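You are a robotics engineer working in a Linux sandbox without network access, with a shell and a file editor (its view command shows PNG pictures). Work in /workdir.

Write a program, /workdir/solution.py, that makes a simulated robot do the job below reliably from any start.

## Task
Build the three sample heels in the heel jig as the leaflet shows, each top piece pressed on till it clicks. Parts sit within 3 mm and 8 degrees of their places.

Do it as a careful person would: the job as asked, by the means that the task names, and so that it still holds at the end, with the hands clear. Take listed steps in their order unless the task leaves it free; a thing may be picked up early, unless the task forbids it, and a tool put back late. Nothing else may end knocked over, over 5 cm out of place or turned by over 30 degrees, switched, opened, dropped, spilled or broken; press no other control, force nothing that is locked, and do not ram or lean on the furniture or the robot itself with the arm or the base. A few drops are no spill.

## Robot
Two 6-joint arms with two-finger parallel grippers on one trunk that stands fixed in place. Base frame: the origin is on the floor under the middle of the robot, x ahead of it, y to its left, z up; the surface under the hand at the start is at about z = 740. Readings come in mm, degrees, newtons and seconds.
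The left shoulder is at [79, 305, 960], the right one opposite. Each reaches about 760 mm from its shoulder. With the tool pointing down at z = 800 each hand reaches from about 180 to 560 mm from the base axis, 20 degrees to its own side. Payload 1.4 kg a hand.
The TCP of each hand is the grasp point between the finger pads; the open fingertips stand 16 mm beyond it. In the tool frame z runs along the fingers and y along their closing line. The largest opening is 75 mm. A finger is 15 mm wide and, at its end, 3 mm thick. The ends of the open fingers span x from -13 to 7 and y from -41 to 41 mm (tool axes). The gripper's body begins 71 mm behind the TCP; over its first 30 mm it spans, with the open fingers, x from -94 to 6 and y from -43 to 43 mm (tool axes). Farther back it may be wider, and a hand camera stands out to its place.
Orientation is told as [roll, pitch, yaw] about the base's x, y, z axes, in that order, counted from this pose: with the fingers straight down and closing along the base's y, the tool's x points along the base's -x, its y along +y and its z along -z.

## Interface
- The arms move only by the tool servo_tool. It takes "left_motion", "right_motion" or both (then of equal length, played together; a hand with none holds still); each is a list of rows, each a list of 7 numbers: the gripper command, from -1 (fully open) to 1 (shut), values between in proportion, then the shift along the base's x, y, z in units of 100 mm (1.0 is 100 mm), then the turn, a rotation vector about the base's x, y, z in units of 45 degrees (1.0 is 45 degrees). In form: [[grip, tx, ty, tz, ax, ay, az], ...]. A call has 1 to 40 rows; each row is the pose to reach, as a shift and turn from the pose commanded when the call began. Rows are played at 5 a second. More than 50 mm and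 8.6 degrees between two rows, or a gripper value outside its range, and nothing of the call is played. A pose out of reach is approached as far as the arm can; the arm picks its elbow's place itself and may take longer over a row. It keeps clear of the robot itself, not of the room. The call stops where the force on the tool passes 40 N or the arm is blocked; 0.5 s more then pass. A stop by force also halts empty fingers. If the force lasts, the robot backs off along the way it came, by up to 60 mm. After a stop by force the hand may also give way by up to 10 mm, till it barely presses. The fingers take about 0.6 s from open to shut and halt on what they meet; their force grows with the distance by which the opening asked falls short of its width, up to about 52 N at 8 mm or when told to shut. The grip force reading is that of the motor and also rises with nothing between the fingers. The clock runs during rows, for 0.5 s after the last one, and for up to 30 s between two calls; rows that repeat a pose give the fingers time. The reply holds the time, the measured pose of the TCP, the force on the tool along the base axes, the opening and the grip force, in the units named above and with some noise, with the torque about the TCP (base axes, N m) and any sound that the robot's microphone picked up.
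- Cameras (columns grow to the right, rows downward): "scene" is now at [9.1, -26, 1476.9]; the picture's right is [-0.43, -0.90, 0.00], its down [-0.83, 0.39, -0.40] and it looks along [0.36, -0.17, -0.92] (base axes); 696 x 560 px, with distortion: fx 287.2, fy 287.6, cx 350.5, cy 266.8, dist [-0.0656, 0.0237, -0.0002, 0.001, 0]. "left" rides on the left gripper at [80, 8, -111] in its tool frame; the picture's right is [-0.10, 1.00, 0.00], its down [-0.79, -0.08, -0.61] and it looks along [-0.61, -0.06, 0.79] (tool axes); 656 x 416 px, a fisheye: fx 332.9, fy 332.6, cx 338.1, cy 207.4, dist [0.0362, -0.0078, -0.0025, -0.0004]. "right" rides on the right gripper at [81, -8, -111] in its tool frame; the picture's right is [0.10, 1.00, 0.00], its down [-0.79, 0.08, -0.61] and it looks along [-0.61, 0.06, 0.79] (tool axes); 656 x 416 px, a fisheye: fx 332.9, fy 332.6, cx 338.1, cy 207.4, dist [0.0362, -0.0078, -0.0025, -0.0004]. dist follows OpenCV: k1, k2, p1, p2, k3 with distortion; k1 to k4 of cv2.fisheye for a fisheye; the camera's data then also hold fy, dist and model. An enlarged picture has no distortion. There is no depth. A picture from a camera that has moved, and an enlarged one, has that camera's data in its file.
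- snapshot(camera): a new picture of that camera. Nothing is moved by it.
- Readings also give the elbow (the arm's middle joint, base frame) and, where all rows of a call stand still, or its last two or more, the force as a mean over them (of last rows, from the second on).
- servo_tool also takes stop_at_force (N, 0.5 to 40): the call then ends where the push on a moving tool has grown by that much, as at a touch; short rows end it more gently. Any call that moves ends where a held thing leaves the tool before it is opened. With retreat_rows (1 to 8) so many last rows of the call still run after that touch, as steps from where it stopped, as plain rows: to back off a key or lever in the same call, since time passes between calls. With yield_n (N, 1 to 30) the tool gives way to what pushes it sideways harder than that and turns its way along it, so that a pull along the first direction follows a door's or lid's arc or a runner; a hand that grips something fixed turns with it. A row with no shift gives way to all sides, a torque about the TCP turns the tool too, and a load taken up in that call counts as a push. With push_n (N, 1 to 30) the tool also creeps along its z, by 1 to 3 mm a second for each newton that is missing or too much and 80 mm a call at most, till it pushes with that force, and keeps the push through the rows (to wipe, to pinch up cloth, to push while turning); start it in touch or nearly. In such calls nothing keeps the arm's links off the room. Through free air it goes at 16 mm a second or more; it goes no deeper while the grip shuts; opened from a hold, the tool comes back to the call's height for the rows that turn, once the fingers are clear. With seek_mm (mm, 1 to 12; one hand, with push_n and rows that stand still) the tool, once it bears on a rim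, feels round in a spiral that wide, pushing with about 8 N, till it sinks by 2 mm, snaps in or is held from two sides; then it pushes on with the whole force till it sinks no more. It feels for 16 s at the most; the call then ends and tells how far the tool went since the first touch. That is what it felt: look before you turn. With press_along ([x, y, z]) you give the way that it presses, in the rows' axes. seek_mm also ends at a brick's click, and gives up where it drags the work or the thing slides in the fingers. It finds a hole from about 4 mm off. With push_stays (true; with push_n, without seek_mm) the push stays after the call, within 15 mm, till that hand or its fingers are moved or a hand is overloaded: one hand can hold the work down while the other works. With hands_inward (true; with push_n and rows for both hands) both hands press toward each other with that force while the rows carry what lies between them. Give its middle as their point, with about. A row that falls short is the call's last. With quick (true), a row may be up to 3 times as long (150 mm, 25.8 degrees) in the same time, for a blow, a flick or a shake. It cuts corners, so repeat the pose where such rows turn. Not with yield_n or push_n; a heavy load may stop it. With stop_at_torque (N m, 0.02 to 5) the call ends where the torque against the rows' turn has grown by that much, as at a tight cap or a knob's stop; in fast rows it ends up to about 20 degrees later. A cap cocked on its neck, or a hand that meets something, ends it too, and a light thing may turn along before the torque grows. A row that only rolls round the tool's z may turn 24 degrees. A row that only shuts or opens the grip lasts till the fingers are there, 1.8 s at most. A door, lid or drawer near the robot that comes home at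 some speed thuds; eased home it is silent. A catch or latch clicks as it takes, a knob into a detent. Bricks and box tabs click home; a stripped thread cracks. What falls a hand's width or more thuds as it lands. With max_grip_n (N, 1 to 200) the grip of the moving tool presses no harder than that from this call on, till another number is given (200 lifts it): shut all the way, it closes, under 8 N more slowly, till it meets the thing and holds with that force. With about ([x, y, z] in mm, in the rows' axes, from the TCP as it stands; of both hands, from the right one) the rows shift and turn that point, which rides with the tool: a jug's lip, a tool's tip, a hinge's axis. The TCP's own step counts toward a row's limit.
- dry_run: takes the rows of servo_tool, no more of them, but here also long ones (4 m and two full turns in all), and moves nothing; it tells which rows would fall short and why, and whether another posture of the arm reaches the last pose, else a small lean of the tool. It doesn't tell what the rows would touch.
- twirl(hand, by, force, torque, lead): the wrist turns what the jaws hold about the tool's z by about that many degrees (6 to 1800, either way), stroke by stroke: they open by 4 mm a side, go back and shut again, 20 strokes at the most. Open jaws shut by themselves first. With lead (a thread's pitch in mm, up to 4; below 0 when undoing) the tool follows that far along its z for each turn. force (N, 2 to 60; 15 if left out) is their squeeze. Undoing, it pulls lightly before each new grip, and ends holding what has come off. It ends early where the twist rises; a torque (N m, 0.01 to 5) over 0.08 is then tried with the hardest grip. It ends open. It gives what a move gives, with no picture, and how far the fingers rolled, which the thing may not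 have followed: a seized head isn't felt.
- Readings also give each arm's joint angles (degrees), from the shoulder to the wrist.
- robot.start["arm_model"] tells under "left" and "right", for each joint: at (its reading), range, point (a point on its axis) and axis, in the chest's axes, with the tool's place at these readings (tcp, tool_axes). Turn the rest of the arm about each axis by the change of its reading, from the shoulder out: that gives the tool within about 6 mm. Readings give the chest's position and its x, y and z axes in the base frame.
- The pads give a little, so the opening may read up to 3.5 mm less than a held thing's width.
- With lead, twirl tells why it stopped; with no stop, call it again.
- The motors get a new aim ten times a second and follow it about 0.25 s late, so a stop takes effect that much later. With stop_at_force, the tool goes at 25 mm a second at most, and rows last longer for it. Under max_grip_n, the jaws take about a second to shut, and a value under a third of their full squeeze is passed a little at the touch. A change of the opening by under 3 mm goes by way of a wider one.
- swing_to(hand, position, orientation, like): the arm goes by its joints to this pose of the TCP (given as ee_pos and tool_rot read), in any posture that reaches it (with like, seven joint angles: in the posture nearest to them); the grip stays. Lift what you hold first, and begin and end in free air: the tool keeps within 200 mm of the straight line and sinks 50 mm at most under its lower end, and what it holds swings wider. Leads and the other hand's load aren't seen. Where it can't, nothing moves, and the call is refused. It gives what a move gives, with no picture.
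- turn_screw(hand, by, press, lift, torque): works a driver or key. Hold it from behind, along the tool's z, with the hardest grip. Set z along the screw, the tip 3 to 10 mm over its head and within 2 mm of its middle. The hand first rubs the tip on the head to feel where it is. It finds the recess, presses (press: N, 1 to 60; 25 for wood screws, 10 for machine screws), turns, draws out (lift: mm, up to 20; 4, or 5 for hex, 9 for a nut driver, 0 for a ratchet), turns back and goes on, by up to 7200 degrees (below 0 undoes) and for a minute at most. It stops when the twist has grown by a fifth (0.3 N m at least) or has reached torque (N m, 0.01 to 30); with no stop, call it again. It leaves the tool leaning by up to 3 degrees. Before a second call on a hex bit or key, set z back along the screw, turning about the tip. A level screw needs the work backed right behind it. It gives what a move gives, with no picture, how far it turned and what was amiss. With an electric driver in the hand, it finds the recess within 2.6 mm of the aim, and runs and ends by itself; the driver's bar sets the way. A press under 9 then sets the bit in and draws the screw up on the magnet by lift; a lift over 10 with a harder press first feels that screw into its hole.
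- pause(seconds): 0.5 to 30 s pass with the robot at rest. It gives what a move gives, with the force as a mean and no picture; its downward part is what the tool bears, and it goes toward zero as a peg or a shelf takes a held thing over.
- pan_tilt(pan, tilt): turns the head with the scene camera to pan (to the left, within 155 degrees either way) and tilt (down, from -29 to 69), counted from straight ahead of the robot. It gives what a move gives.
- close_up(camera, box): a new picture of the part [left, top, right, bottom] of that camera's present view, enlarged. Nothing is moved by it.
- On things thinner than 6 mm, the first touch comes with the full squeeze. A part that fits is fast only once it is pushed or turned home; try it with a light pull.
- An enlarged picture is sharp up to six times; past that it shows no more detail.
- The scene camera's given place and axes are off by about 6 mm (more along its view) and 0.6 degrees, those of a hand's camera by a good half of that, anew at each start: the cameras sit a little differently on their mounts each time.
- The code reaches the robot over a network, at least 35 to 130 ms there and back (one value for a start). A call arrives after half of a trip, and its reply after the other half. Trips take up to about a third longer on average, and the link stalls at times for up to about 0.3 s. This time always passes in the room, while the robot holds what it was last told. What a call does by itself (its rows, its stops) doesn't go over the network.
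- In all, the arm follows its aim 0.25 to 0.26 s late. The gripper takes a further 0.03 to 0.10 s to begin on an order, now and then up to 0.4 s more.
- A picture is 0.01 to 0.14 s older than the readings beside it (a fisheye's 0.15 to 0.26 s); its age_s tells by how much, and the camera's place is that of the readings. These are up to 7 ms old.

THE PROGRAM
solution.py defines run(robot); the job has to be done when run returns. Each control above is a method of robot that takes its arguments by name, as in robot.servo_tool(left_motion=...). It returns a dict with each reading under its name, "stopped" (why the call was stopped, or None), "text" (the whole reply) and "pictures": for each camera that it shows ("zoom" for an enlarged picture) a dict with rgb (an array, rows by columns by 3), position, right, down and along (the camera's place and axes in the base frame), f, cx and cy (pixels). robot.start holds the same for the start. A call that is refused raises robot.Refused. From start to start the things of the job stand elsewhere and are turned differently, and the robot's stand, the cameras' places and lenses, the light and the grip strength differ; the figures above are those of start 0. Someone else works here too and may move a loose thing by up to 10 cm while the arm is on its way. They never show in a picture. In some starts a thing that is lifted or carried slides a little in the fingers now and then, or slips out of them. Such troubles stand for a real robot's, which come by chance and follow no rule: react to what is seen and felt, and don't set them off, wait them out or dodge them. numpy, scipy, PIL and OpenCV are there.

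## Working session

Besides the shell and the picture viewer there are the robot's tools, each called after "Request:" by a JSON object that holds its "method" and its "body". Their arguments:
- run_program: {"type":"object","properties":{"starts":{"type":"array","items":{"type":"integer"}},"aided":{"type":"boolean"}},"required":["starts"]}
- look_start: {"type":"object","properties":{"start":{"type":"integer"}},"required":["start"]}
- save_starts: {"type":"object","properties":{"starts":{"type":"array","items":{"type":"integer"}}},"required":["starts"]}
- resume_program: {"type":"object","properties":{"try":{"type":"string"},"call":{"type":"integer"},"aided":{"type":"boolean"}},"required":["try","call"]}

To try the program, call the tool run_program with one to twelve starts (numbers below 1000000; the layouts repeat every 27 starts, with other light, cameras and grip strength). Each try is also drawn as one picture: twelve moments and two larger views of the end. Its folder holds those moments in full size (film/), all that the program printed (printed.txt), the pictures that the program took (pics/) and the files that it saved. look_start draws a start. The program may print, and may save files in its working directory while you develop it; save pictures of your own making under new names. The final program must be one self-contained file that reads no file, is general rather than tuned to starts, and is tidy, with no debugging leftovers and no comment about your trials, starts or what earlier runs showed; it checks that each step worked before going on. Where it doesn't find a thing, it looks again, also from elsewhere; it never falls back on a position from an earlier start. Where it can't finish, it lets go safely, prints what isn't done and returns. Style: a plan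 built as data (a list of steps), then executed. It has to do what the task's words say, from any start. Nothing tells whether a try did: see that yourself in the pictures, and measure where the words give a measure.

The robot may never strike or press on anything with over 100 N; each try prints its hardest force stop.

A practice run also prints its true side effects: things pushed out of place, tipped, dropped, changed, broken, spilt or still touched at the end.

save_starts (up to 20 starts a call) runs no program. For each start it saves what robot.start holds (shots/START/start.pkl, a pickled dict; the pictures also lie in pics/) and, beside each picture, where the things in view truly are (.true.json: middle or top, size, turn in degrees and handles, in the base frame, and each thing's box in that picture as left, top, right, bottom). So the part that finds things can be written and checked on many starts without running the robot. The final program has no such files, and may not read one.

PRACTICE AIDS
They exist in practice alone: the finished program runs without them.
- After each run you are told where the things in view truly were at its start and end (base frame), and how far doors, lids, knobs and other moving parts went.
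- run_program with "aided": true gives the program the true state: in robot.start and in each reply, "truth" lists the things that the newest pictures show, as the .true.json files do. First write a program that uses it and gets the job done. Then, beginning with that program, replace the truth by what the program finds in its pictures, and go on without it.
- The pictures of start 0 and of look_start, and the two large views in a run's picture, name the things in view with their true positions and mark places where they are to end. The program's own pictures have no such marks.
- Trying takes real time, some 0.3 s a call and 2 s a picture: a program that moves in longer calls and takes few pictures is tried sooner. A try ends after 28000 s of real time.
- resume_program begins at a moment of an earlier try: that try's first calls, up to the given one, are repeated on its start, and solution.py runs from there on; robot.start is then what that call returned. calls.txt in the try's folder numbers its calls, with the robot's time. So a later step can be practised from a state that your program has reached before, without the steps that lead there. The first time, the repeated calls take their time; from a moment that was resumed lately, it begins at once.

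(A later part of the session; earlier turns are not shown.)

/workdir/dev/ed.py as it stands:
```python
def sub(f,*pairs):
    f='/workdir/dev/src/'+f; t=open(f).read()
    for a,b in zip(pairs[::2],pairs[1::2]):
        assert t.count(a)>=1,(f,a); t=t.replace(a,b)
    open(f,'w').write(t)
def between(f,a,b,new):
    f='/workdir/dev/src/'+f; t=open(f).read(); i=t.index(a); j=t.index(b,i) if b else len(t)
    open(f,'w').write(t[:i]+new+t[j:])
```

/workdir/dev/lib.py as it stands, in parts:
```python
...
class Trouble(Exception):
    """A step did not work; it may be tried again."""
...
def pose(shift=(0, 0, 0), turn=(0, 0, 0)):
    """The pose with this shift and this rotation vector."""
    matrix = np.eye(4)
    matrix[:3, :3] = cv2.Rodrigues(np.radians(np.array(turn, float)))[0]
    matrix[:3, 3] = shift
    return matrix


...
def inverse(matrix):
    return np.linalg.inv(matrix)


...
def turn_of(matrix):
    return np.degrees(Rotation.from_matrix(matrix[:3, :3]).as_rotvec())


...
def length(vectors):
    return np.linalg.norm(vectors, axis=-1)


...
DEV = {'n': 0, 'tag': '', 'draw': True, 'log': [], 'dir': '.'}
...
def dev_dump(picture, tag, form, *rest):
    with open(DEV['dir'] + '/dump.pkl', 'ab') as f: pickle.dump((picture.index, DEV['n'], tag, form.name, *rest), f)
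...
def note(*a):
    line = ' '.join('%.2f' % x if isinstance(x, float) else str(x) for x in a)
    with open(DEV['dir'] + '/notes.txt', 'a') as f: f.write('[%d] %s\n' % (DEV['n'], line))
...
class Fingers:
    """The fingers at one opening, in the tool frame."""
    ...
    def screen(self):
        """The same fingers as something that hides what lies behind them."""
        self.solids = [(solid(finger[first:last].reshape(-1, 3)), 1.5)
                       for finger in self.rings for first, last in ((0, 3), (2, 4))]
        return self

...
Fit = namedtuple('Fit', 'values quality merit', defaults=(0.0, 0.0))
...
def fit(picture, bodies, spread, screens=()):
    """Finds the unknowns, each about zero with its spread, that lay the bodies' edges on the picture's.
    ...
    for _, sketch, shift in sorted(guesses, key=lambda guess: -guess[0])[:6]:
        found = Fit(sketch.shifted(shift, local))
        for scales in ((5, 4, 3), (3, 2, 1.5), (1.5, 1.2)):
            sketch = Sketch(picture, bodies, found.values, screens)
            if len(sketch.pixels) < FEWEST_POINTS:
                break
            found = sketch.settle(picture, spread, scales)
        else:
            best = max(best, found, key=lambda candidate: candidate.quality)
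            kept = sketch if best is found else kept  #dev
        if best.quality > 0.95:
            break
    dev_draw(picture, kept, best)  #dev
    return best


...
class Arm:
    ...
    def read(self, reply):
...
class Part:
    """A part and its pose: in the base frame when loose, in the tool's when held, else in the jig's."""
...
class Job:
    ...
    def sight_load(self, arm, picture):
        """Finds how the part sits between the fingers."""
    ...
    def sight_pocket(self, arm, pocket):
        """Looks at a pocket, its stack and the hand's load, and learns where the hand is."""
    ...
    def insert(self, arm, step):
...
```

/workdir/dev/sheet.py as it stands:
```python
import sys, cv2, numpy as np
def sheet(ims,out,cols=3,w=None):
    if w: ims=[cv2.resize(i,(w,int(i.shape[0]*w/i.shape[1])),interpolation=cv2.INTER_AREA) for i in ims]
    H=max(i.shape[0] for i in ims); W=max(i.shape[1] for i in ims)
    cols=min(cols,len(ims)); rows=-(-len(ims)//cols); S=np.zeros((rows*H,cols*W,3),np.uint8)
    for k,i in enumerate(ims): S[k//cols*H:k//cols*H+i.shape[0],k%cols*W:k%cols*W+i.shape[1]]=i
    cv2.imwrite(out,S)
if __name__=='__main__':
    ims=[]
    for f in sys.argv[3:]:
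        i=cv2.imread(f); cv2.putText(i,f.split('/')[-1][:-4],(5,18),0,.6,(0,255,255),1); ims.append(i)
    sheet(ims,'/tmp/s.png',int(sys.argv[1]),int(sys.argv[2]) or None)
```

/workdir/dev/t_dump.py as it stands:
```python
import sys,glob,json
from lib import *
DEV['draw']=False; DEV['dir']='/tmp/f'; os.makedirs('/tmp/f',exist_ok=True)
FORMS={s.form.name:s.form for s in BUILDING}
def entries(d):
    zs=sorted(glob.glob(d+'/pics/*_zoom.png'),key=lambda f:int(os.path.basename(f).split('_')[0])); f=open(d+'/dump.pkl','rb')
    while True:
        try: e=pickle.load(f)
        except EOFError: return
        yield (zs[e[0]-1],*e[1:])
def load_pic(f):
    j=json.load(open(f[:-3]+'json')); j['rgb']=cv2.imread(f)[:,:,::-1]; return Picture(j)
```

View /tmp/s.png

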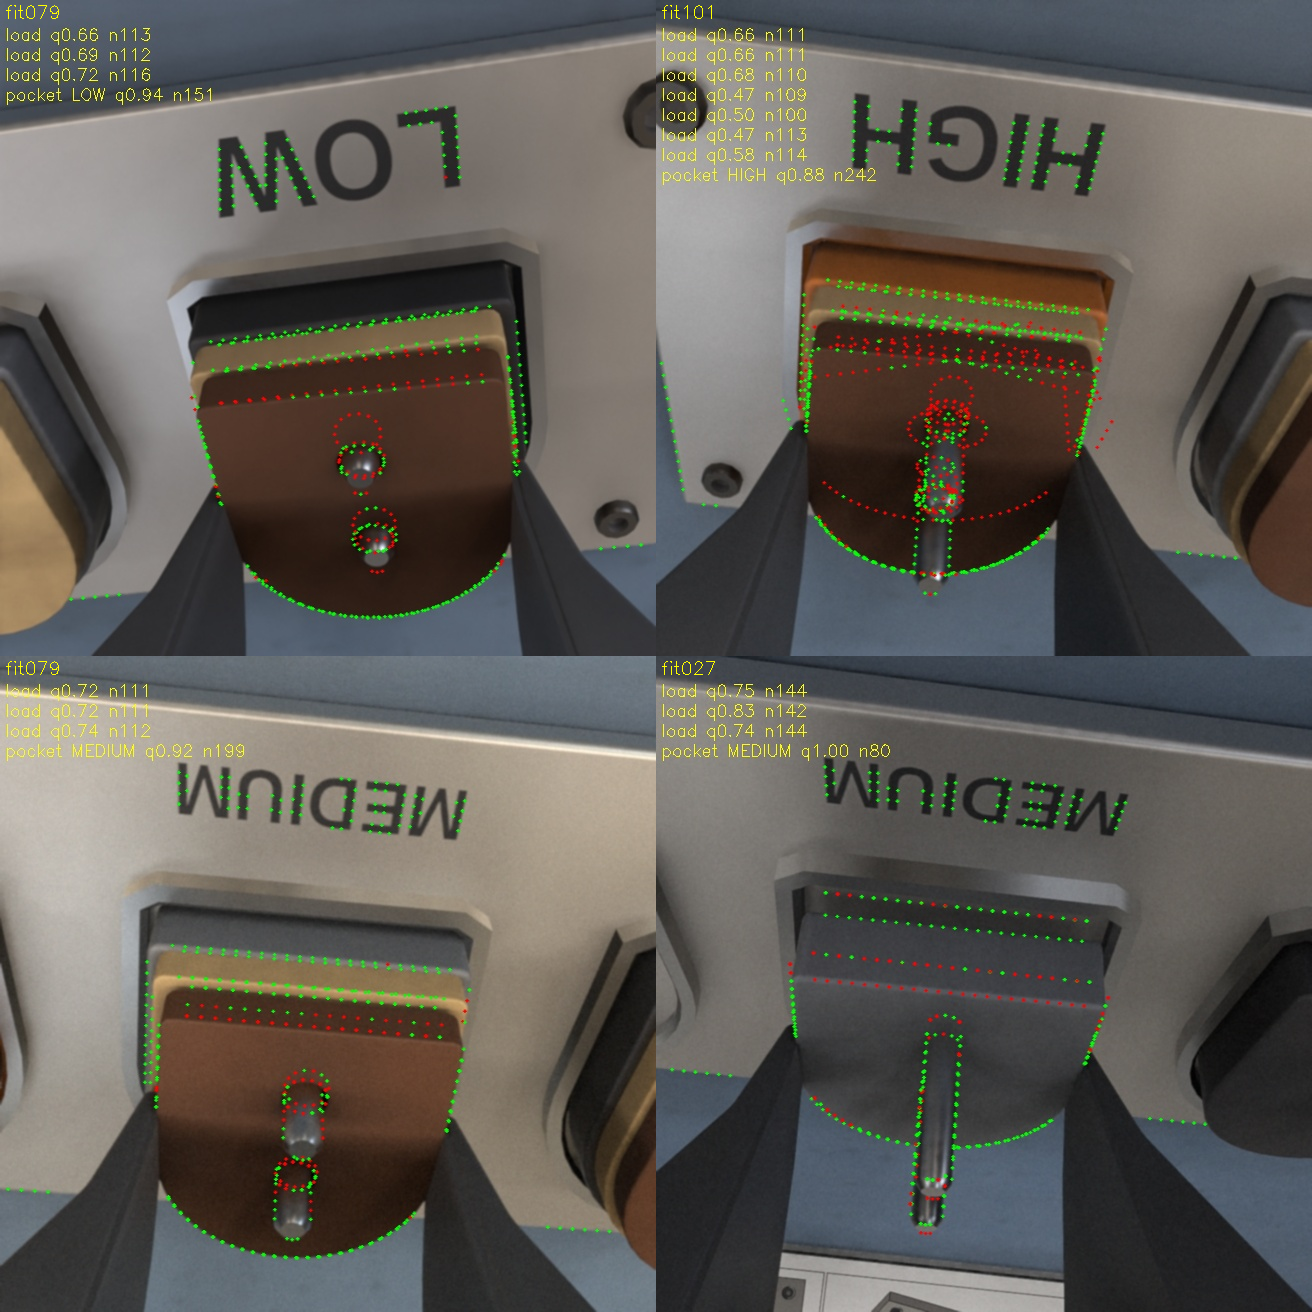

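```bash
cd /workdir/dev; python3 - <<'E'
from ed import *
between('70_job.py',"# How a part may have slid","# Where a part's place may truly be",
'''# How a part may have slid in the fingers (x, pitch, yaw): a little, or, if that fits poorly, a lot.
SLIPS = ([(0, 0, 0), (3, 0, 0), (-3, 0, 0)],
         [(7, 0, 0), (-7, 0, 0), (0, 10, 0), (0, -10, 0), (0, 18, 0), (0, -18, 0), (0, 0, 15), (0, 0, -15)])
USUAL_SLIP = np.array([3.0, 2.0, 1.5, 2.0, 3.0, 4.0])
''')
between('70_job.py',"    def sight_load(","    def sight_pocket(",
'''    def sight_load(self, arm, picture):
        """Finds how the part sits between the fingers. Of fits that are much alike, the least slip is believed."""
        load, seen, best = arm.load, inverse(arm.mount), Fit(None)
        DEV['tag'] = 'load'  #dev

        def fitted(shift, pitch, yaw):
            guess = pose((shift, 0, 0), (0, pitch, yaw))
            found = fit(picture, lambda x: [(load.form, seen @ load.pose @ guess @ pose(x[:3], x[3:]))],
                        (3, 3, 2, 2, 4, 5), arm.screens()[:1])
            slip = guess @ pose(found.values[:3], found.values[3:])
            surprise = min(length(np.r_[slip[:3, 3], turn_of(slip)] / USUAL_SLIP), 2)
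            return Fit(slip, found.quality, found.merit - 0.025 * surprise)

        for slips in SLIPS:
            if best.quality < 0.72 and arm.holds():
                best = max(best, *(fitted(*slip) for slip in slips), key=lambda found: found.merit)
        if best.quality < 0.5:
            raise Trouble(f'the {load.form.name} is not in the fingers as it should be')
        dev_dump(picture, 'load', load.form, seen @ load.pose, seen @ load.pose @ best.values, arm.gap, seen, best.quality)  #dev
        note('load', np.r_[best.values[:3, 3], turn_of(best.values)], best.quality, best.merit, 'gap', arm.gap)  #dev
        load.pose = load.pose @ best.values

''')
E
python3 build.py; cp lib.py lib_q.py; python3 - <<'E'
import sys; sys.path.insert(0,'/workdir/dev')
from ed import *
sub('30_vision.py',"best = max(best, found, key=lambda candidate: candidate.quality)","best = max(best, found, key=lambda candidate: candidate.merit)")
E
python3 build.py; cat > t_cmp.py <<'E'
# perturbed load fits with three libs against the best-merit reference
from t_dump import *
import lib,lib_q,lib_030
L={'old':lib_030,'q':lib_q,'m':lib}
for l in L.values(): l.dev_dump=lambda *a:0; l.note=lambda *a:0; l.DEV['draw']=False
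rng=np.random.default_rng(1); R={}
class A:
    def holds(s): return True
    def screens(s): return [(Fingers(s.gap).screen(),inverse(s.mount))]
for d in sys.argv[1:]:
    last=None
    for f,n,tag,nm,prior,P,gap,seen,q in entries(d):
        first=tag=='load' and last!='load'; last=tag
        if not first: continue
        form=FORMS[nm]; p=load_pic(f); a=A(); a.gap=gap; a.mount=inverse(seen); C=[]
        for sx,sp in product((-3,0,3),(0,-8,8)):
            g=prior@pose((sx,0,0),(0,sp,0)); r=fit(p,lambda x:[(form,g@pose(x[:3],x[3:]))],(3,3,2,2,4,5),a.screens())
            C.append((r.merit-0.002*abs(sp),g@pose(r.values[:3],r.values[3:])))
        P=max(C,key=lambda c:c[0])[1]
        for k in range(3):
            guess=P@pose(rng.normal(0,1,3)*(2.5,.4,1.2),rng.normal(0,1,3)*(.5,2,2))
            if k==2: guess=P@pose((rng.uniform(-7,7),0,rng.uniform(-3,3)),(0,rng.uniform(-13,13),0))
            for key,l in L.items():
                a.load=Part(form,a.mount@guess)
                try: l.Job.sight_load(None,a,p); err=length((inverse(P)@seen@a.load.pose)[:3,3])
                except l.Trouble: err=99
                R.setdefault((nm.split()[-1],'slip' if k==2 else 'plain',key),[]).append(err)
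for k,v in sorted(R.items()): v=np.array(v); print(k,len(v),'>0.7:',(v>.7).sum(),'>1.5:',(v>1.5).sum(),'lost',(v>90).sum())
E
(python3 t_cmp.py ../runs/030_start* > /tmp/a.txt 2>&1 & python3 t_cmp.py ../runs/028_start* > /tmp/b.txt 2>&1; wait); paste /tmp/a.txt /tmp/b.txt
```

```text
1665 lines
1665 lines
('lift', 'plain', 'm') 172 >0.7: 0 >1.5: 0 lost 0	('lift', 'plain', 'm') 168 >0.7: 4 >1.5: 2 lost 0
('lift', 'plain', 'old') 172 >0.7: 1 >1.5: 0 lost 0	('lift', 'plain', 'old') 168 >0.7: 3 >1.5: 2 lost 0
('lift', 'plain', 'q') 172 >0.7: 0 >1.5: 0 lost 0	('lift', 'plain', 'q') 168 >0.7: 4 >1.5: 2 lost 0
('lift', 'slip', 'm') 86 >0.7: 3 >1.5: 1 lost 0	('lift', 'slip', 'm') 84 >0.7: 4 >1.5: 4 lost 0
('lift', 'slip', 'old') 86 >0.7: 9 >1.5: 6 lost 2	('lift', 'slip', 'old') 84 >0.7: 5 >1.5: 5 lost 0
('lift', 'slip', 'q') 86 >0.7: 3 >1.5: 1 lost 0	('lift', 'slip', 'q') 84 >0.7: 4 >1.5: 4 lost 0
('piece', 'plain', 'm') 56 >0.7: 2 >1.5: 0 lost 0	('piece', 'plain', 'm') 60 >0.7: 0 >1.5: 0 lost 0
('piece', 'plain', 'old') 56 >0.7: 6 >1.5: 4 lost 0	('piece', 'plain', 'old') 60 >0.7: 1 >1.5: 1 lost 0
('piece', 'plain', 'q') 56 >0.7: 2 >1.5: 0 lost 0	('piece', 'plain', 'q') 60 >0.7: 0 >1.5: 0 lost 0
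('piece', 'slip', 'm') 28 >0.7: 7 >1.5: 7 lost 0	('piece', 'slip', 'm') 30 >0.7: 8 >1.5: 7 lost 0
('piece', 'slip', 'old') 28 >0.7: 8 >1.5: 8 lost 0	('piece', 'slip', 'old') 30 >0.7: 11 >1.5: 9 lost 0
('piece', 'slip', 'q') 28 >0.7: 7 >1.5: 7 lost 0	('piece', 'slip', 'q') 30 >0.7: 9 >1.5: 7 lost 0
('seat', 'plain', 'm') 50 >0.7: 0 >1.5: 0 lost 0	('seat', 'plain', 'm') 60 >0.7: 5 >1.5: 1 lost 0
('seat', 'plain', 'old') 50 >0.7: 0 >1.5: 0 lost 0	('seat', 'plain', 'old') 60 >0.7: 5 >1.5: 2 lost 0
('seat', 'plain', 'q') 50 >0.7: 0 >1.5: 0 lost 0	('seat', 'plain', 'q') 60 >0.7: 5 >1.5: 1 lost 0
('seat', 'slip', 'm') 25 >0.7: 0 >1.5: 0 lost 0	('seat', 'slip', 'm') 30 >0.7: 6 >1.5: 3 lost 0
('seat', 'slip', 'old') 25 >0.7: 1 >1.5: 1 lost 0	('seat', 'slip', 'old') 30 >0.7: 8 >1.5: 7 lost 0
('seat', 'slip', 'q') 25 >0.7: 1 >1.5: 1 lost 0	('seat', 'slip', 'q') 30 >0.7: 6 >1.5: 4 lost 0
```

```bash
cd /workdir/dev; sed 's/if best.quality < 0.72 and arm.holds/if best.quality < 1.72 and arm.holds/' lib.py > lib_q.py; sed -i 's/L={.old.:lib_030,.q.:lib_q,.m.:lib}/L={"q":lib_q}/' t_cmp.py; (python3 t_cmp.py ../runs/030_start* > /tmp/a.txt 2>&1 & python3 t_cmp.py ../runs/028_start* > /tmp/b.txt 2>&1; wait); paste /tmp/a.txt /tmp/b.txt
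```

```text
('lift', 'plain', 'q') 172 >0.7: 4 >1.5: 4 lost 0	('lift', 'plain', 'q') 168 >0.7: 6 >1.5: 6 lost 0
('lift', 'slip', 'q') 86 >0.7: 4 >1.5: 3 lost 0	('lift', 'slip', 'q') 84 >0.7: 5 >1.5: 4 lost 0
('piece', 'plain', 'q') 56 >0.7: 1 >1.5: 0 lost 0	('piece', 'plain', 'q') 60 >0.7: 1 >1.5: 0 lost 0
('piece', 'slip', 'q') 28 >0.7: 1 >1.5: 1 lost 0	('piece', 'slip', 'q') 30 >0.7: 0 >1.5: 0 lost 0
('seat', 'plain', 'q') 50 >0.7: 0 >1.5: 0 lost 0	('seat', 'plain', 'q') 60 >0.7: 5 >1.5: 1 lost 0
('seat', 'slip', 'q') 25 >0.7: 0 >1.5: 0 lost 0	('seat', 'slip', 'q') 30 >0.7: 3 >1.5: 1 lost 0
```

```bash
cd /workdir/dev; python3 - <<'E'
t=open('t_cmp.py').read()
t=t.replace("                R.setdefault(","                if err>1.5 and k<2: e=inverse(P)@seen@a.load.pose; print(d[-11:],n,nm,'ref m%.2f'%max(c[0] for c in C),e[:3,3],turn_of(e),'| ref-prior',(inverse(prior)@P)[:3,3],turn_of(inverse(prior)@P),M[-1])\n                R.setdefault(")
t=t.replace("rng=np","M=[]; lib_q.note=lambda *a:M.append('q%.2f m%.2f'%a[2:4])\nrng=np")
open('t_cmp2.py','w').write(t)
E
(python3 t_cmp2.py ../runs/030_start* > /tmp/a.txt 2>&1 & python3 t_cmp2.py ../runs/028_start* > /tmp/b.txt 2>&1; wait); grep -h start /tmp/a.txt /tmp/b.txt
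```

```text
030_start28 38 large lift ref m0.78 [  2.75  -0.47 -10.9 ] [-0.4  22.01 -1.53] | ref-prior [-1.46  0.05 -0.14] [ 0.29  0.16 -0.2 ] q1.00 m0.80
030_start28 85 middling lift ref m0.75 [-0.17 -1.31 -6.29] [-0.82 15.53 -4.89] | ref-prior [-2.34 -0.03  0.43] [ 0.8   0.46 -0.74] q1.00 m0.72
030_start33 60 large lift ref m0.74 [ 0.79 -0.75 -8.95] [-0.1  20.   -0.52] | ref-prior [-1.97 -0.09  0.57] [-0.07  0.03  0.88] q1.00 m0.74
030_start33 60 large lift ref m0.74 [ 1.28 -0.13 -9.13] [ 0.26 19.98  1.32] | ref-prior [-1.97 -0.09  0.57] [-0.07  0.03  0.88] q0.99 m0.74
028_start15 110 small lift ref m0.82 [-1.41  0.82 -3.21] [-0.02  8.64 -0.23] | ref-prior [ 0.67 -0.74 -4.32] [-0.66 10.68  1.51] q1.00 m0.80
028_start31 133 tiny lift ref m0.80 [ 1.28  1.19 12.77] [-2.89  4.98  0.47] | ref-prior [-0.89  0.05  0.53] [-0.31  0.06  0.32] q0.93 m0.80
028_start39 73 middling lift ref m0.76 [-0.71  0.12 -5.13] [-0.23 13.18 -1.02] | ref-prior [-2.57  0.05  0.61] [ 0.56  0.57 -1.05] q1.00 m0.74
028_start39 73 middling lift ref m0.76 [-1.81 -1.12 -5.98] [ 0.51 16.06  3.84] | ref-prior [-2.57  0.05  0.61] [ 0.56  0.57 -1.05] q1.00 m0.79
028_start42 18 medium heel seat ref m0.68 [ 1.39 -0.35 -0.66] [ 0.07 -0.32  2.83] | ref-prior [-0.35 -0.35  2.97] [-0.41  0.85  0.04] q0.76 m0.54
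028_start42 112 small lift ref m0.82 [-0.37  1.51 -0.  ] [-0.08  0.01  0.22] | ref-prior [-0.52 -0.44 -2.64] [0.04 7.93 1.98] q1.00 m0.82
028_start42 112 small lift ref m0.82 [-1.29  1.44  0.01] [-0.06  0.05  0.14] | ref-prior [-0.52 -0.44 -2.64] [0.04 7.93 1.98] q1.00 m0.84
```

```bash
cd /workdir/dev; python3 - <<'E'
from ed import *
between('70_job.py',"# How a part may have slid","# Where a part's place may truly be",
'''# How a part may have slid in the fingers (x, pitch, yaw), and how far it commonly does (shifts and turns).
SLIPS = [(0, 0, 0), (3, 0, 0), (-3, 0, 0), (7, 0, 0), (-7, 0, 0), (0, 11, 0), (0, -11, 0), (0, 0, 15), (0, 0, -15)]
USUAL_SLIP = np.array([3.0, 2.0, 1.5, 2.0, 3.0, 4.0])
''')
sub('70_job.py',"load, seen, best = arm.load, inverse(arm.mount), Fit(None)","load, seen = arm.load, inverse(arm.mount)",
"""            surprise = min(length(np.r_[slip[:3, 3], turn_of(slip)] / USUAL_SLIP), 2)
            return Fit(slip, found.quality, found.merit - 0.025 * surprise)

        for slips in SLIPS:
            if best.quality < 0.72 and arm.holds():
                best = max(best, *(fitted(*slip) for slip in slips), key=lambda found: found.merit)
        if best.quality < 0.5:
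""","""            surprise = length(np.r_[slip[:3, 3], turn_of(slip)] / USUAL_SLIP)
            return Fit(slip, found.quality, found.merit - 0.017 * surprise)

        best = max((fitted(*slip) for slip in SLIPS), key=lambda found: found.merit)
        if best.quality < 0.5 or not arm.holds():
""")
E
python3 build.py; cp lib.py lib_q.py; (python3 t_cmp2.py ../runs/030_start* > /tmp/a.txt 2>&1 & python3 t_cmp2.py ../runs/028_start* > /tmp/b.txt 2>&1; wait); grep -h start /tmp/a.txt /tmp/b.txt; paste <(grep -v start /tmp/a.txt) <(grep -v start /tmp/b.txt)
```

```text
1662 lines
028_start42 18 medium heel seat ref m0.68 [ 1.39 -0.35 -0.66] [ 0.07 -0.32  2.83] | ref-prior [-0.35 -0.35  2.97] [-0.41  0.85  0.04] q0.76 m0.56
028_start42 112 small lift ref m0.82 [-0.69  2.   -0.09] [-0.11  0.31 -0.23] | ref-prior [-0.52 -0.44 -2.64] [0.04 7.93 1.98] q1.00 m0.82
028_start42 112 small lift ref m0.82 [-1.29  1.44  0.01] [-0.06  0.05  0.14] | ref-prior [-0.52 -0.44 -2.64] [0.04 7.93 1.98] q1.00 m0.84
('lift', 'plain', 'q') 172 >0.7: 0 >1.5: 0 lost 0	('lift', 'plain', 'q') 168 >0.7: 3 >1.5: 2 lost 0
('lift', 'slip', 'q') 86 >0.7: 2 >1.5: 2 lost 0	('lift', 'slip', 'q') 84 >0.7: 4 >1.5: 2 lost 0
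('piece', 'plain', 'q') 56 >0.7: 1 >1.5: 0 lost 0	('piece', 'plain', 'q') 60 >0.7: 0 >1.5: 0 lost 0
('piece', 'slip', 'q') 28 >0.7: 2 >1.5: 1 lost 0	('piece', 'slip', 'q') 30 >0.7: 2 >1.5: 0 lost 0
('seat', 'plain', 'q') 50 >0.7: 0 >1.5: 0 lost 0	('seat', 'plain', 'q') 60 >0.7: 5 >1.5: 1 lost 0
('seat', 'slip', 'q') 25 >0.7: 0 >1.5: 0 lost 0	('seat', 'slip', 'q') 30 >0.7: 3 >1.5: 2 lost 0
```

```bash
cd /workdir/dev; python3 sheet.py 2 656 ../runs/028_start42/fit112.jpg ../runs/028_start42/fit018.jpg; grep -E "^\[(11[0-4]|1[78])\]" ../runs/028_start42/notes.txt | grep -vE "  move|  press|  grip|  stack" | cut -c1-150
```

```text
[17] sight medium heel seat [ 0.66 -2.71 -0.23  1.1   0.12  0.04 -0.23] 0.89 163
[17]  DOWN [-1.42 -0.78 -1.87]
[18] load 0 0 0 [-0.35 -0.35  2.97 -0.41  0.85  0.04] 0.88 139 gap 55.00
[18] load 3 0 0 [-0.59 -0.47  1.27  0.33 -0.45  1.16] 0.69 139 gap 55.00
[18] load -3 0 0 [ 3.74 -0.69  2.31  0.21  0.33  0.94] 0.67 138 gap 55.00
[18] pocket MEDIUM [ 0.27  5.36  2.12  0.21 -1.05  0.33  0.    0.    0.    0.  ] 0.45 177
[18] !! TROUBLE the MEDIUM pocket was not seen
[110] sight small lift [ 2.28  0.95  0.1   1.59 -0.35  0.68 -0.62] 1.00 127
[111] sight small lift [-0.06  0.26  0.01  0.12  0.   -0.01  0.02] 0.95 127
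[111]  DOWN [-0.51  0.2   0.33]
[112] load 0 0 0 [-1.37  0.1   0.52 -0.12  0.12  0.6 ] 0.90 104 gap 43.80
[112] load 3 0 0 [-4.27  0.1   0.5  -0.15  0.11  0.58] 0.90 104 gap 43.80
[112] load -3 0 0 [ 1.54  0.08  0.53 -0.1   0.13  0.56] 0.90 105 gap 43.80
[112] pocket HIGH [-3.28 -0.29  1.8   0.56  1.2   0.92 -0.1  -0.46 -0.39 -0.27] 0.90 395
[112]  TIPS 1.02 [ 6.07 -0.13  5.11]
[113] load 0 0 0 [ 0.24 -0.01 -0.   -0.    0.01 -0.1 ] 0.92 104 gap 43.80
[113] load 3 0 0 [-2.7  -0.02 -0.01 -0.01 -0.   -0.12] 0.92 104 gap 43.80
[113] load -3 0 0 [ 3.17 -0.01  0.01  0.01  0.01 -0.08] 0.92 104 gap 43.80
[113] pocket HIGH [-0.98 -0.74  0.96 -0.1  -0.04 -0.26  0.01 -0.09 -0.21 -0.18] 0.89 310
[113]  OFF [-0.88  0.9  -0.15] [ 0.68  0.19 -0.67]
[114] load 0 0 0 [-1.14 -0.02  0.04  0.06 -0.22  0.15] 0.84 105 gap 43.80
[114] load 3 0 0 [-4.08 -0.02  0.03  0.05 -0.23  0.16] 0.84 105 gap 43.80
[114] load -3 0 0 [ 1.79 -0.02  0.05  0.07 -0.22  0.15] 0.84 105 gap 43.80
[114] pocket HIGH [ 0.62  0.46 -0.09  0.1   0.03  0.01 -0.21  0.05 -0.51 -0.31] 0.90 342
[114]  IN 0 [-1.36 -0.23 -4.8 ] [ 1.05  0.05 -0.43] wish [0. 0.]
[114]  IN 0 [-1.36 -0.23 -4.8 ] [ 1.05  0.05 -0.43] wish [0. 0.]
```

View /tmp/s.png

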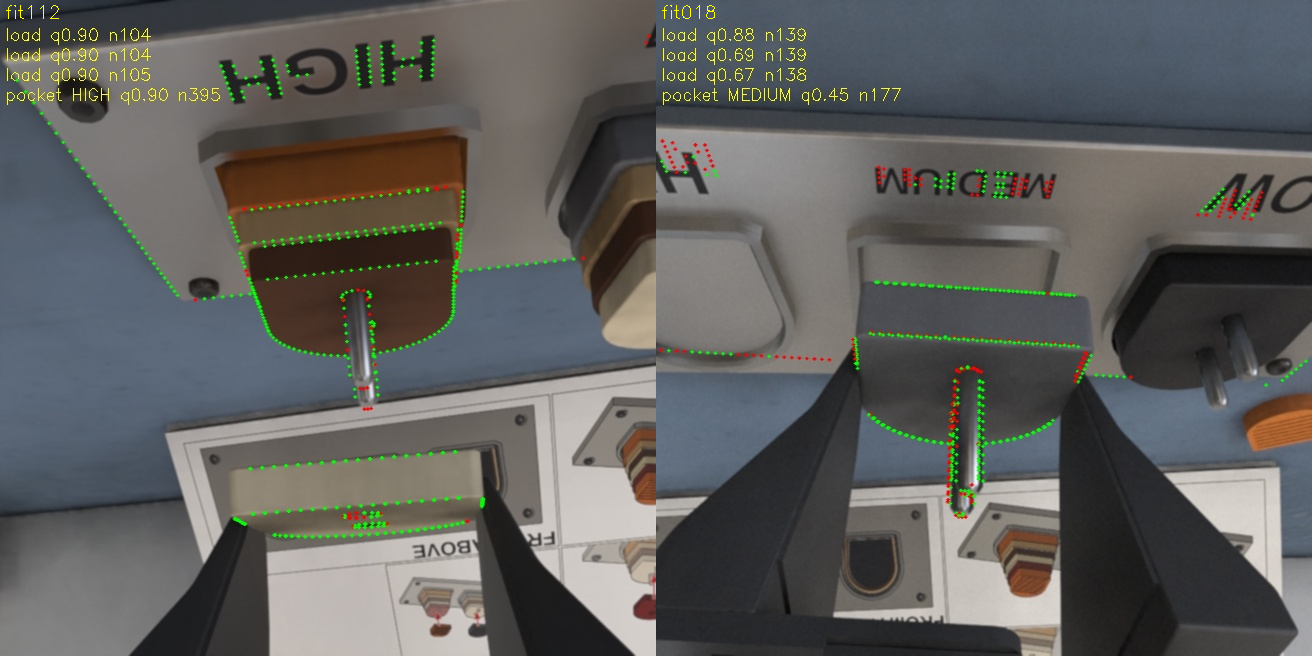

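```bash
cd /workdir/dev; cat > t_replay.py <<'E'
from t_dump import *
import lib
M=[]; lib.dev_dump=lambda *a:0; lib.note=lambda *a:M.append('q%.2f m%.2f'%a[2:4])
class A:
    def holds(s): return True
    def screens(s): return [(Fingers(s.gap).screen(),inverse(s.mount))]
tot=0
for d in sys.argv[1:]:
    G={}; last=None
    for e in entries(d):
        if e[2]=='load': G.setdefault(e[1],[last!='load']).append(e)
        last=e[2]
    for n,(first,*c) in G.items():
        f,n,tag,nm,prior,P,gap,seen,q=c[0]; old=max(c,key=lambda e:e[-1])
        form=FORMS[nm]; p=load_pic(f); a=A(); a.gap=gap; a.mount=inverse(seen); a.load=Part(form,a.mount@prior); tot+=1
        try: lib.Job.sight_load(None,a,p)
        except Trouble: print(d[-11:],n,'LOST',old[-1]); continue
        new=seen@a.load.pose
        if length((inverse(old[5])@new)[:3,3])>1.0 or length(turn_of(inverse(old[5])@new))>3:
            s=lambda X:np.r_[(inverse(prior)@X)[:3,3],turn_of(inverse(prior)@X)].round(1)
            print(d[-11:],n,'F' if first else '-',nm[:10],'old q%.2f'%old[-1],s(old[5]),'new',M[-1],s(new),'eye',inverse(prior)[:3,3].round())
print(tot)
E
(python3 t_replay.py ../runs/030_start* ../runs/026_start* > /tmp/a.txt 2>&1 & python3 t_replay.py ../runs/028_start* ../runs/027_start* > /tmp/b.txt 2>&1; wait); cat /tmp/a.txt /tmp/b.txt | tr -s ' '
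```

```text
030_start29 55 - large lift old q0.72 [ 0. -0.1 0. 0.1 -0. -0.2] new q0.78 m0.58 [-1.4 -0.4 1. 0.4 0.7 0.4] eye [-116. -9. 80.]
030_start29 161 F grey top p old q0.90 [ 0.8 -0.1 -0.6 1.1 5. -0.3] new q0.96 m0.73 [-1.7 -0.1 -0.1 0.8 0. -0.6] eye [-96. -9. 108.]
030_start29 170 F orange top old q0.95 [ 2.7 0.3 -2.4 -0.7 4.5 -0.6] new q0.94 m0.78 [-1.2 -0.1 -0.3 -0.2 0.1 -0.2] eye [-95. -7. 109.]
030_start29 171 - orange top old q0.98 [ 1.5 0.2 -1.4 -0.6 -1.3 -0.7] new q1.00 m0.80 [-3.9 -0.5 1.6 0.5 -4.7 0.4] eye [-106. -10. 104.]
030_start29 172 - orange top old q0.98 [ 0.2 0. -0.2 -0.1 -0.2 -0. ] new q1.00 m0.76 [-5.2 -0.8 3.1 1.1 -3.4 1.1] eye [-105. -12. 107.]
030_start29 173 - orange top old q0.96 [ 0. 0.1 -0.1 -0.4 -0. -0.3] new q0.97 m0.75 [-5.5 -0.8 3.3 1.2 -3.2 1. ] eye [-105. -13. 108.]
030_start29 174 - orange top old q0.96 [ 0.3 -0. -0.2 0.2 0. 0.2] new q1.00 m0.78 [-5.7 -1. 3.5 1.5 -2.8 1.3] eye [-105. -14. 108.]
030_start29 175 - orange top old q0.96 [-0.1 -0.1 0.1 0.2 0.1 0.1] new q1.00 m0.78 [-5.7 -0.9 3.5 1.5 -3. 1.2] eye [-105. -13. 108.]
030_start29 176 - orange top old q0.96 [-0. -0. 0. -0. 0.2 -0. ] new q1.00 m0.78 [-5.7 -0.9 3.5 1.3 -2.9 1.1] eye [-106. -13. 108.]
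030_start29 177 - orange top old q0.96 [ 0.2 0.1 -0.2 -0.1 0.1 -0.1] new q0.97 m0.75 [-5.9 -0.9 3.6 1.3 -2.7 1.2] eye [-106. -13. 108.]
030_start30 79 - middling l old q0.74 [-2.1 -0.1 0.5 -0.6 -3.1 0.1] new q0.72 m0.59 [-0.8 -0.1 0.4 -0.1 -0.7 0.1] eye [-100. -8. 114.]
030_start30 114 - tiny lift old q0.75 [-1.9 -0. 0.4 -0.5 -3.7 -0.2] new q0.74 m0.62 [-0.5 -0. 0.3 0. -0.5 -0.1] eye [-102. -9. 114.]
030_start32 93 - middling l old q0.75 [-1.4 -0. 1.3 0.1 0.4 0.7] new q0.78 m0.65 [-0.7 0. 0.4 -0.2 -0.4 0.4] eye [-95. 6. 114.]
030_start34 29 - medium hee old q0.81 [ 2.7 -0.2 -0.7 -0.2 1. 0.7] new q0.81 m0.62 [-0.7 0. 0.2 -0.2 -0.3 0.2] eye [-123. 7. 83.]
026_start10 115 - small lift old q0.77 [-0.1 -0.1 0.1 0.1 0.2 -0. ] new q0.85 m0.69 [ 0.6 -0.1 -0.7 0.4 -0.5 0.2] eye [-99. -8. 118.]
026_start10 119 F tiny lift old q0.89 [-0.5 0.2 0.5 1.2 0.4 -2. ] new q0.94 m0.71 [ 1.1 -0. 0.1 1.2 0.1 -1.4] eye [-139. 7. 38.]
026_start10 122 - tiny lift old q0.78 [-1. 0.2 0.1 -0.1 -0.4 0.7] new q0.96 m0.61 [-5.2 -0.7 -3.9 0.3 13.4 3.7] eye [-140. 2. 36.]
026_start11 20 - low heel s old q0.89 [ 0.7 -0. -0. -0. 0.5 0.1] new q0.84 m0.67 [-1.6 0. 0.1 -0.2 -1.2 0.3] eye [-119. 6. 76.]
026_start12 55 - large lift old q0.69 [-0.2 -0. 0.4 0. 0.1 0. ] new q0.72 m0.54 [ 0.8 0.3 -0.8 -0.5 -0.8 -0.3] eye [-99. -4. 113.]
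026_start12 98 - small lift old q0.69 [-0.3 -0. 0.3 0.1 0.3 0.1] new q0.79 m0.58 [-1.6 -0.4 1.8 0.4 1.5 0.3] eye [-100. -6. 112.]
026_start14 43 - high heel old q0.78 [-0.4 -0. -0.1 -0.1 -0.4 0.2] new q0.87 m0.68 [ 3.2 -0.2 -0.7 -0. 0.5 0.8] eye [-132. 8. 63.]
026_start14 88 - middling l old q0.91 [-6. -0.2 -5.9 -0.7 19. -2.8] new q0.79 m0.56 [ 0.5 -0. -0. -0.1 0.2 0. ] eye [-133. -6. 46.]
/026_start8 138 - grey top p old q0.84 [-0.2 -0. 0. -0. -0. -0.1] new q0.90 m0.74 [-2.9 -0.2 0.5 0.1 0.4 0.5] eye [-142. 12. 31.]
914
028_start15 14 - low heel s old q0.76 [-1.1 0.4 2. 0.5 0.4 -0.3] new q0.81 m0.58 [-0. 0. 0.2 0. 0.1 -0.3] eye [-46. 6. 143.]
028_start15 110 F small lift old q0.92 [-0.2 -0.2 -0.1 -0.4 0.4 2.4] new q0.99 m0.76 [ 0.4 -1.1 -4.3 -0.6 10.7 1.9] eye [-139. 7. 30.]
028_start15 113 - small lift old q0.81 [-0.6 -0.1 0.1 0. -0.1 -0.1] new q0.96 m0.72 [-1.5 0.2 -3.7 0.2 10.2 1.5] eye [-139. 13. 29.]
028_start15 134 - black top old q0.86 [-0. 0. 0. -0. 0. 0.] new q0.94 m0.69 [-1.5 0.3 0.9 -0.4 0.7 -0.4] eye [-119. 7. 80.]
028_start31 150 - black top old q0.95 [ 6. -0.5 -2.6 0.7 3.5 0.7] new q0.91 m0.77 [-0.4 0.1 0.2 -0.5 -0.2 0.5] eye [-112. 7. 102.]
028_start39 109 - small lift old q0.74 [-0.3 -0.1 0.3 0.1 0.2 0.1] new q0.84 m0.67 [-1.8 -0.4 1.5 0.5 1.2 0.5] eye [-112. -6. 98.]
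028_start42 32 - medium hee old q0.85 [ 0.6 -0. 0.2 -0.2 1.1 0.1] new q0.84 m0.60 [-0.9 -0. 0.4 0.2 -0.5 -0.2] eye [-111. -8. 102.]
028_start42 78 - middling l old q0.72 [-1.9 0.5 1.4 -0.8 -0.2 -0.1] new q0.74 m0.57 [-0.3 0. 0.2 0.2 0. -0.3] eye [-98. 13. 108.]
028_start42 80 - middling l old q0.73 [ 3.5 0.1 -0.3 -0.4 7.3 -0.7] new q0.69 m0.59 [-0. 0.1 0.2 -0.1 0.4 -0.2] eye [-79. 12. 116.]
028_start42 112 F small lift old q0.90 [-1.5 0.1 0.5 -0.1 0.1 0.6] new q0.98 m0.78 [-0.6 -0.9 -2.6 -0.1 7.9 0.9] eye [-141. 10. 25.]
028_start42 113 - small lift old q0.92 [ 0.2 -0. -0. -0. 0. -0.1] new q0.99 m0.79 [ 0.9 0.7 -3.1 0.2 7.8 2. ] eye [-140. 11. 24.]
028_start42 114 - small lift old q0.84 [-1.2 -0. 0. 0.1 -0.2 0.1] new q0.96 m0.73 [-3.7 -0.1 -2.5 0.3 7.8 2. ] eye [-140. 11. 24.]
028_start42 115 - small lift old q0.78 [ 0.5 -0.1 -0. -0. 0.1 -0.5] new q0.97 m0.72 [-1.2 -1.2 -2.7 0. 8. 0.9] eye [-139. 11. 24.]
028_start43 26 - medium hee old q0.86 [-2.6 0. 0.1 0.5 -2.5 0. ] new q0.84 m0.62 [ 0. 0. -0.1 0. -0.1 -0.1] eye [-122. -5. 89.]
028_start43 51 F large lift old q0.53 [ 0.2 -0.6 -4.4 -0.2 -12.9 2.1] new q0.82 m0.62 [ 0.8 0. -1.7 0.6 -10.1 -1.1] eye [105. 6. 112.]
028_start43 59 - large lift old q0.74 [-2.3 -0.1 0.6 0.4 -2.9 -0.3] new q0.79 m0.58 [-1.5 -0.4 1.8 0.6 1.5 0.4] eye [-97. -5. 111.]
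027_start15 102 - small lift old q0.72 [ 0. -0. -0. -0. 0.1 -0. ] new q0.78 m0.58 [-1.6 0.4 1.8 -0.7 1.6 -0.5] eye [-95. 8. 109.]
027_start15 109 - small lift old q0.83 [-0.8 -0. 0. 0.1 -0.2 0.1] new q0.97 m0.73 [-3.1 -0.7 -3.4 -0.1 10.1 -0.6] eye [-138. 7. 28.]
027_start15 112 - small lift old q0.96 [-0.2 -0.8 0. -0. -0. 0.1] new q1.00 m0.81 [-1.2 1.7 -2.5 -0. 6.8 -1.2] eye [-140. 7. 8.]
027_start15 130 - black top old q0.91 [-1.2 -0.1 0.8 0.2 0.5 0.3] new q0.89 m0.69 [-0.1 0. 0.1 0. -0. -0. ] eye [-119. 8. 80.]
027_start16 27 - medium hee old q0.88 [ 2.2 0.3 -1.1 0.2 -0.2 -0.6] new q0.88 m0.66 [-1.8 -0. 0.2 0.3 -1.4 -0.2] eye [-119. -8. 88.]
027_start16 55 - large lift old q0.72 [-0.1 -0. 0.2 0.1 0.1 0.1] new q0.79 m0.63 [ 0.7 0.3 -0.8 -0.6 -0.8 -0.4] eye [-94. -10. 110.]
027_start18 44 - low heel s old q0.72 [ 0.2 0. -0. -0.2 0.2 0.3] new q0.70 m0.58 [-2. 0.1 0.1 -0. -2.8 0.6] eye [-109. 4. 103.]
027_start18 66 - large lift old q0.75 [ 0. 0. 0.1 0.1 0. -0.1] new q0.80 m0.63 [-0.9 0.2 0.8 -0.3 0.6 -0.5] eye [-109. 3. 99.]
027_start18 89 - middling l old q0.74 [-1. 0.2 0.6 -0.5 -0.1 0.1] new q0.81 m0.63 [-1.9 0.1 1.4 -0.2 0.5 0.4] eye [-111. 5. 97.]
027_start27 66 - large lift old q0.70 [-0.1 0. 0.1 -0. -0. 0.1] new q0.77 m0.60 [-1.3 -0.5 1.6 0.4 1.2 0.3] eye [-91. -11. 109.]
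027_start27 77 - large lift old q0.71 [-0.1 -0. 0.2 0.1 0.1 -0. ] new q0.78 m0.59 [ 0.9 0.4 -0.9 -0.8 -1. -0.5] eye [-91. -8. 111.]
941
```

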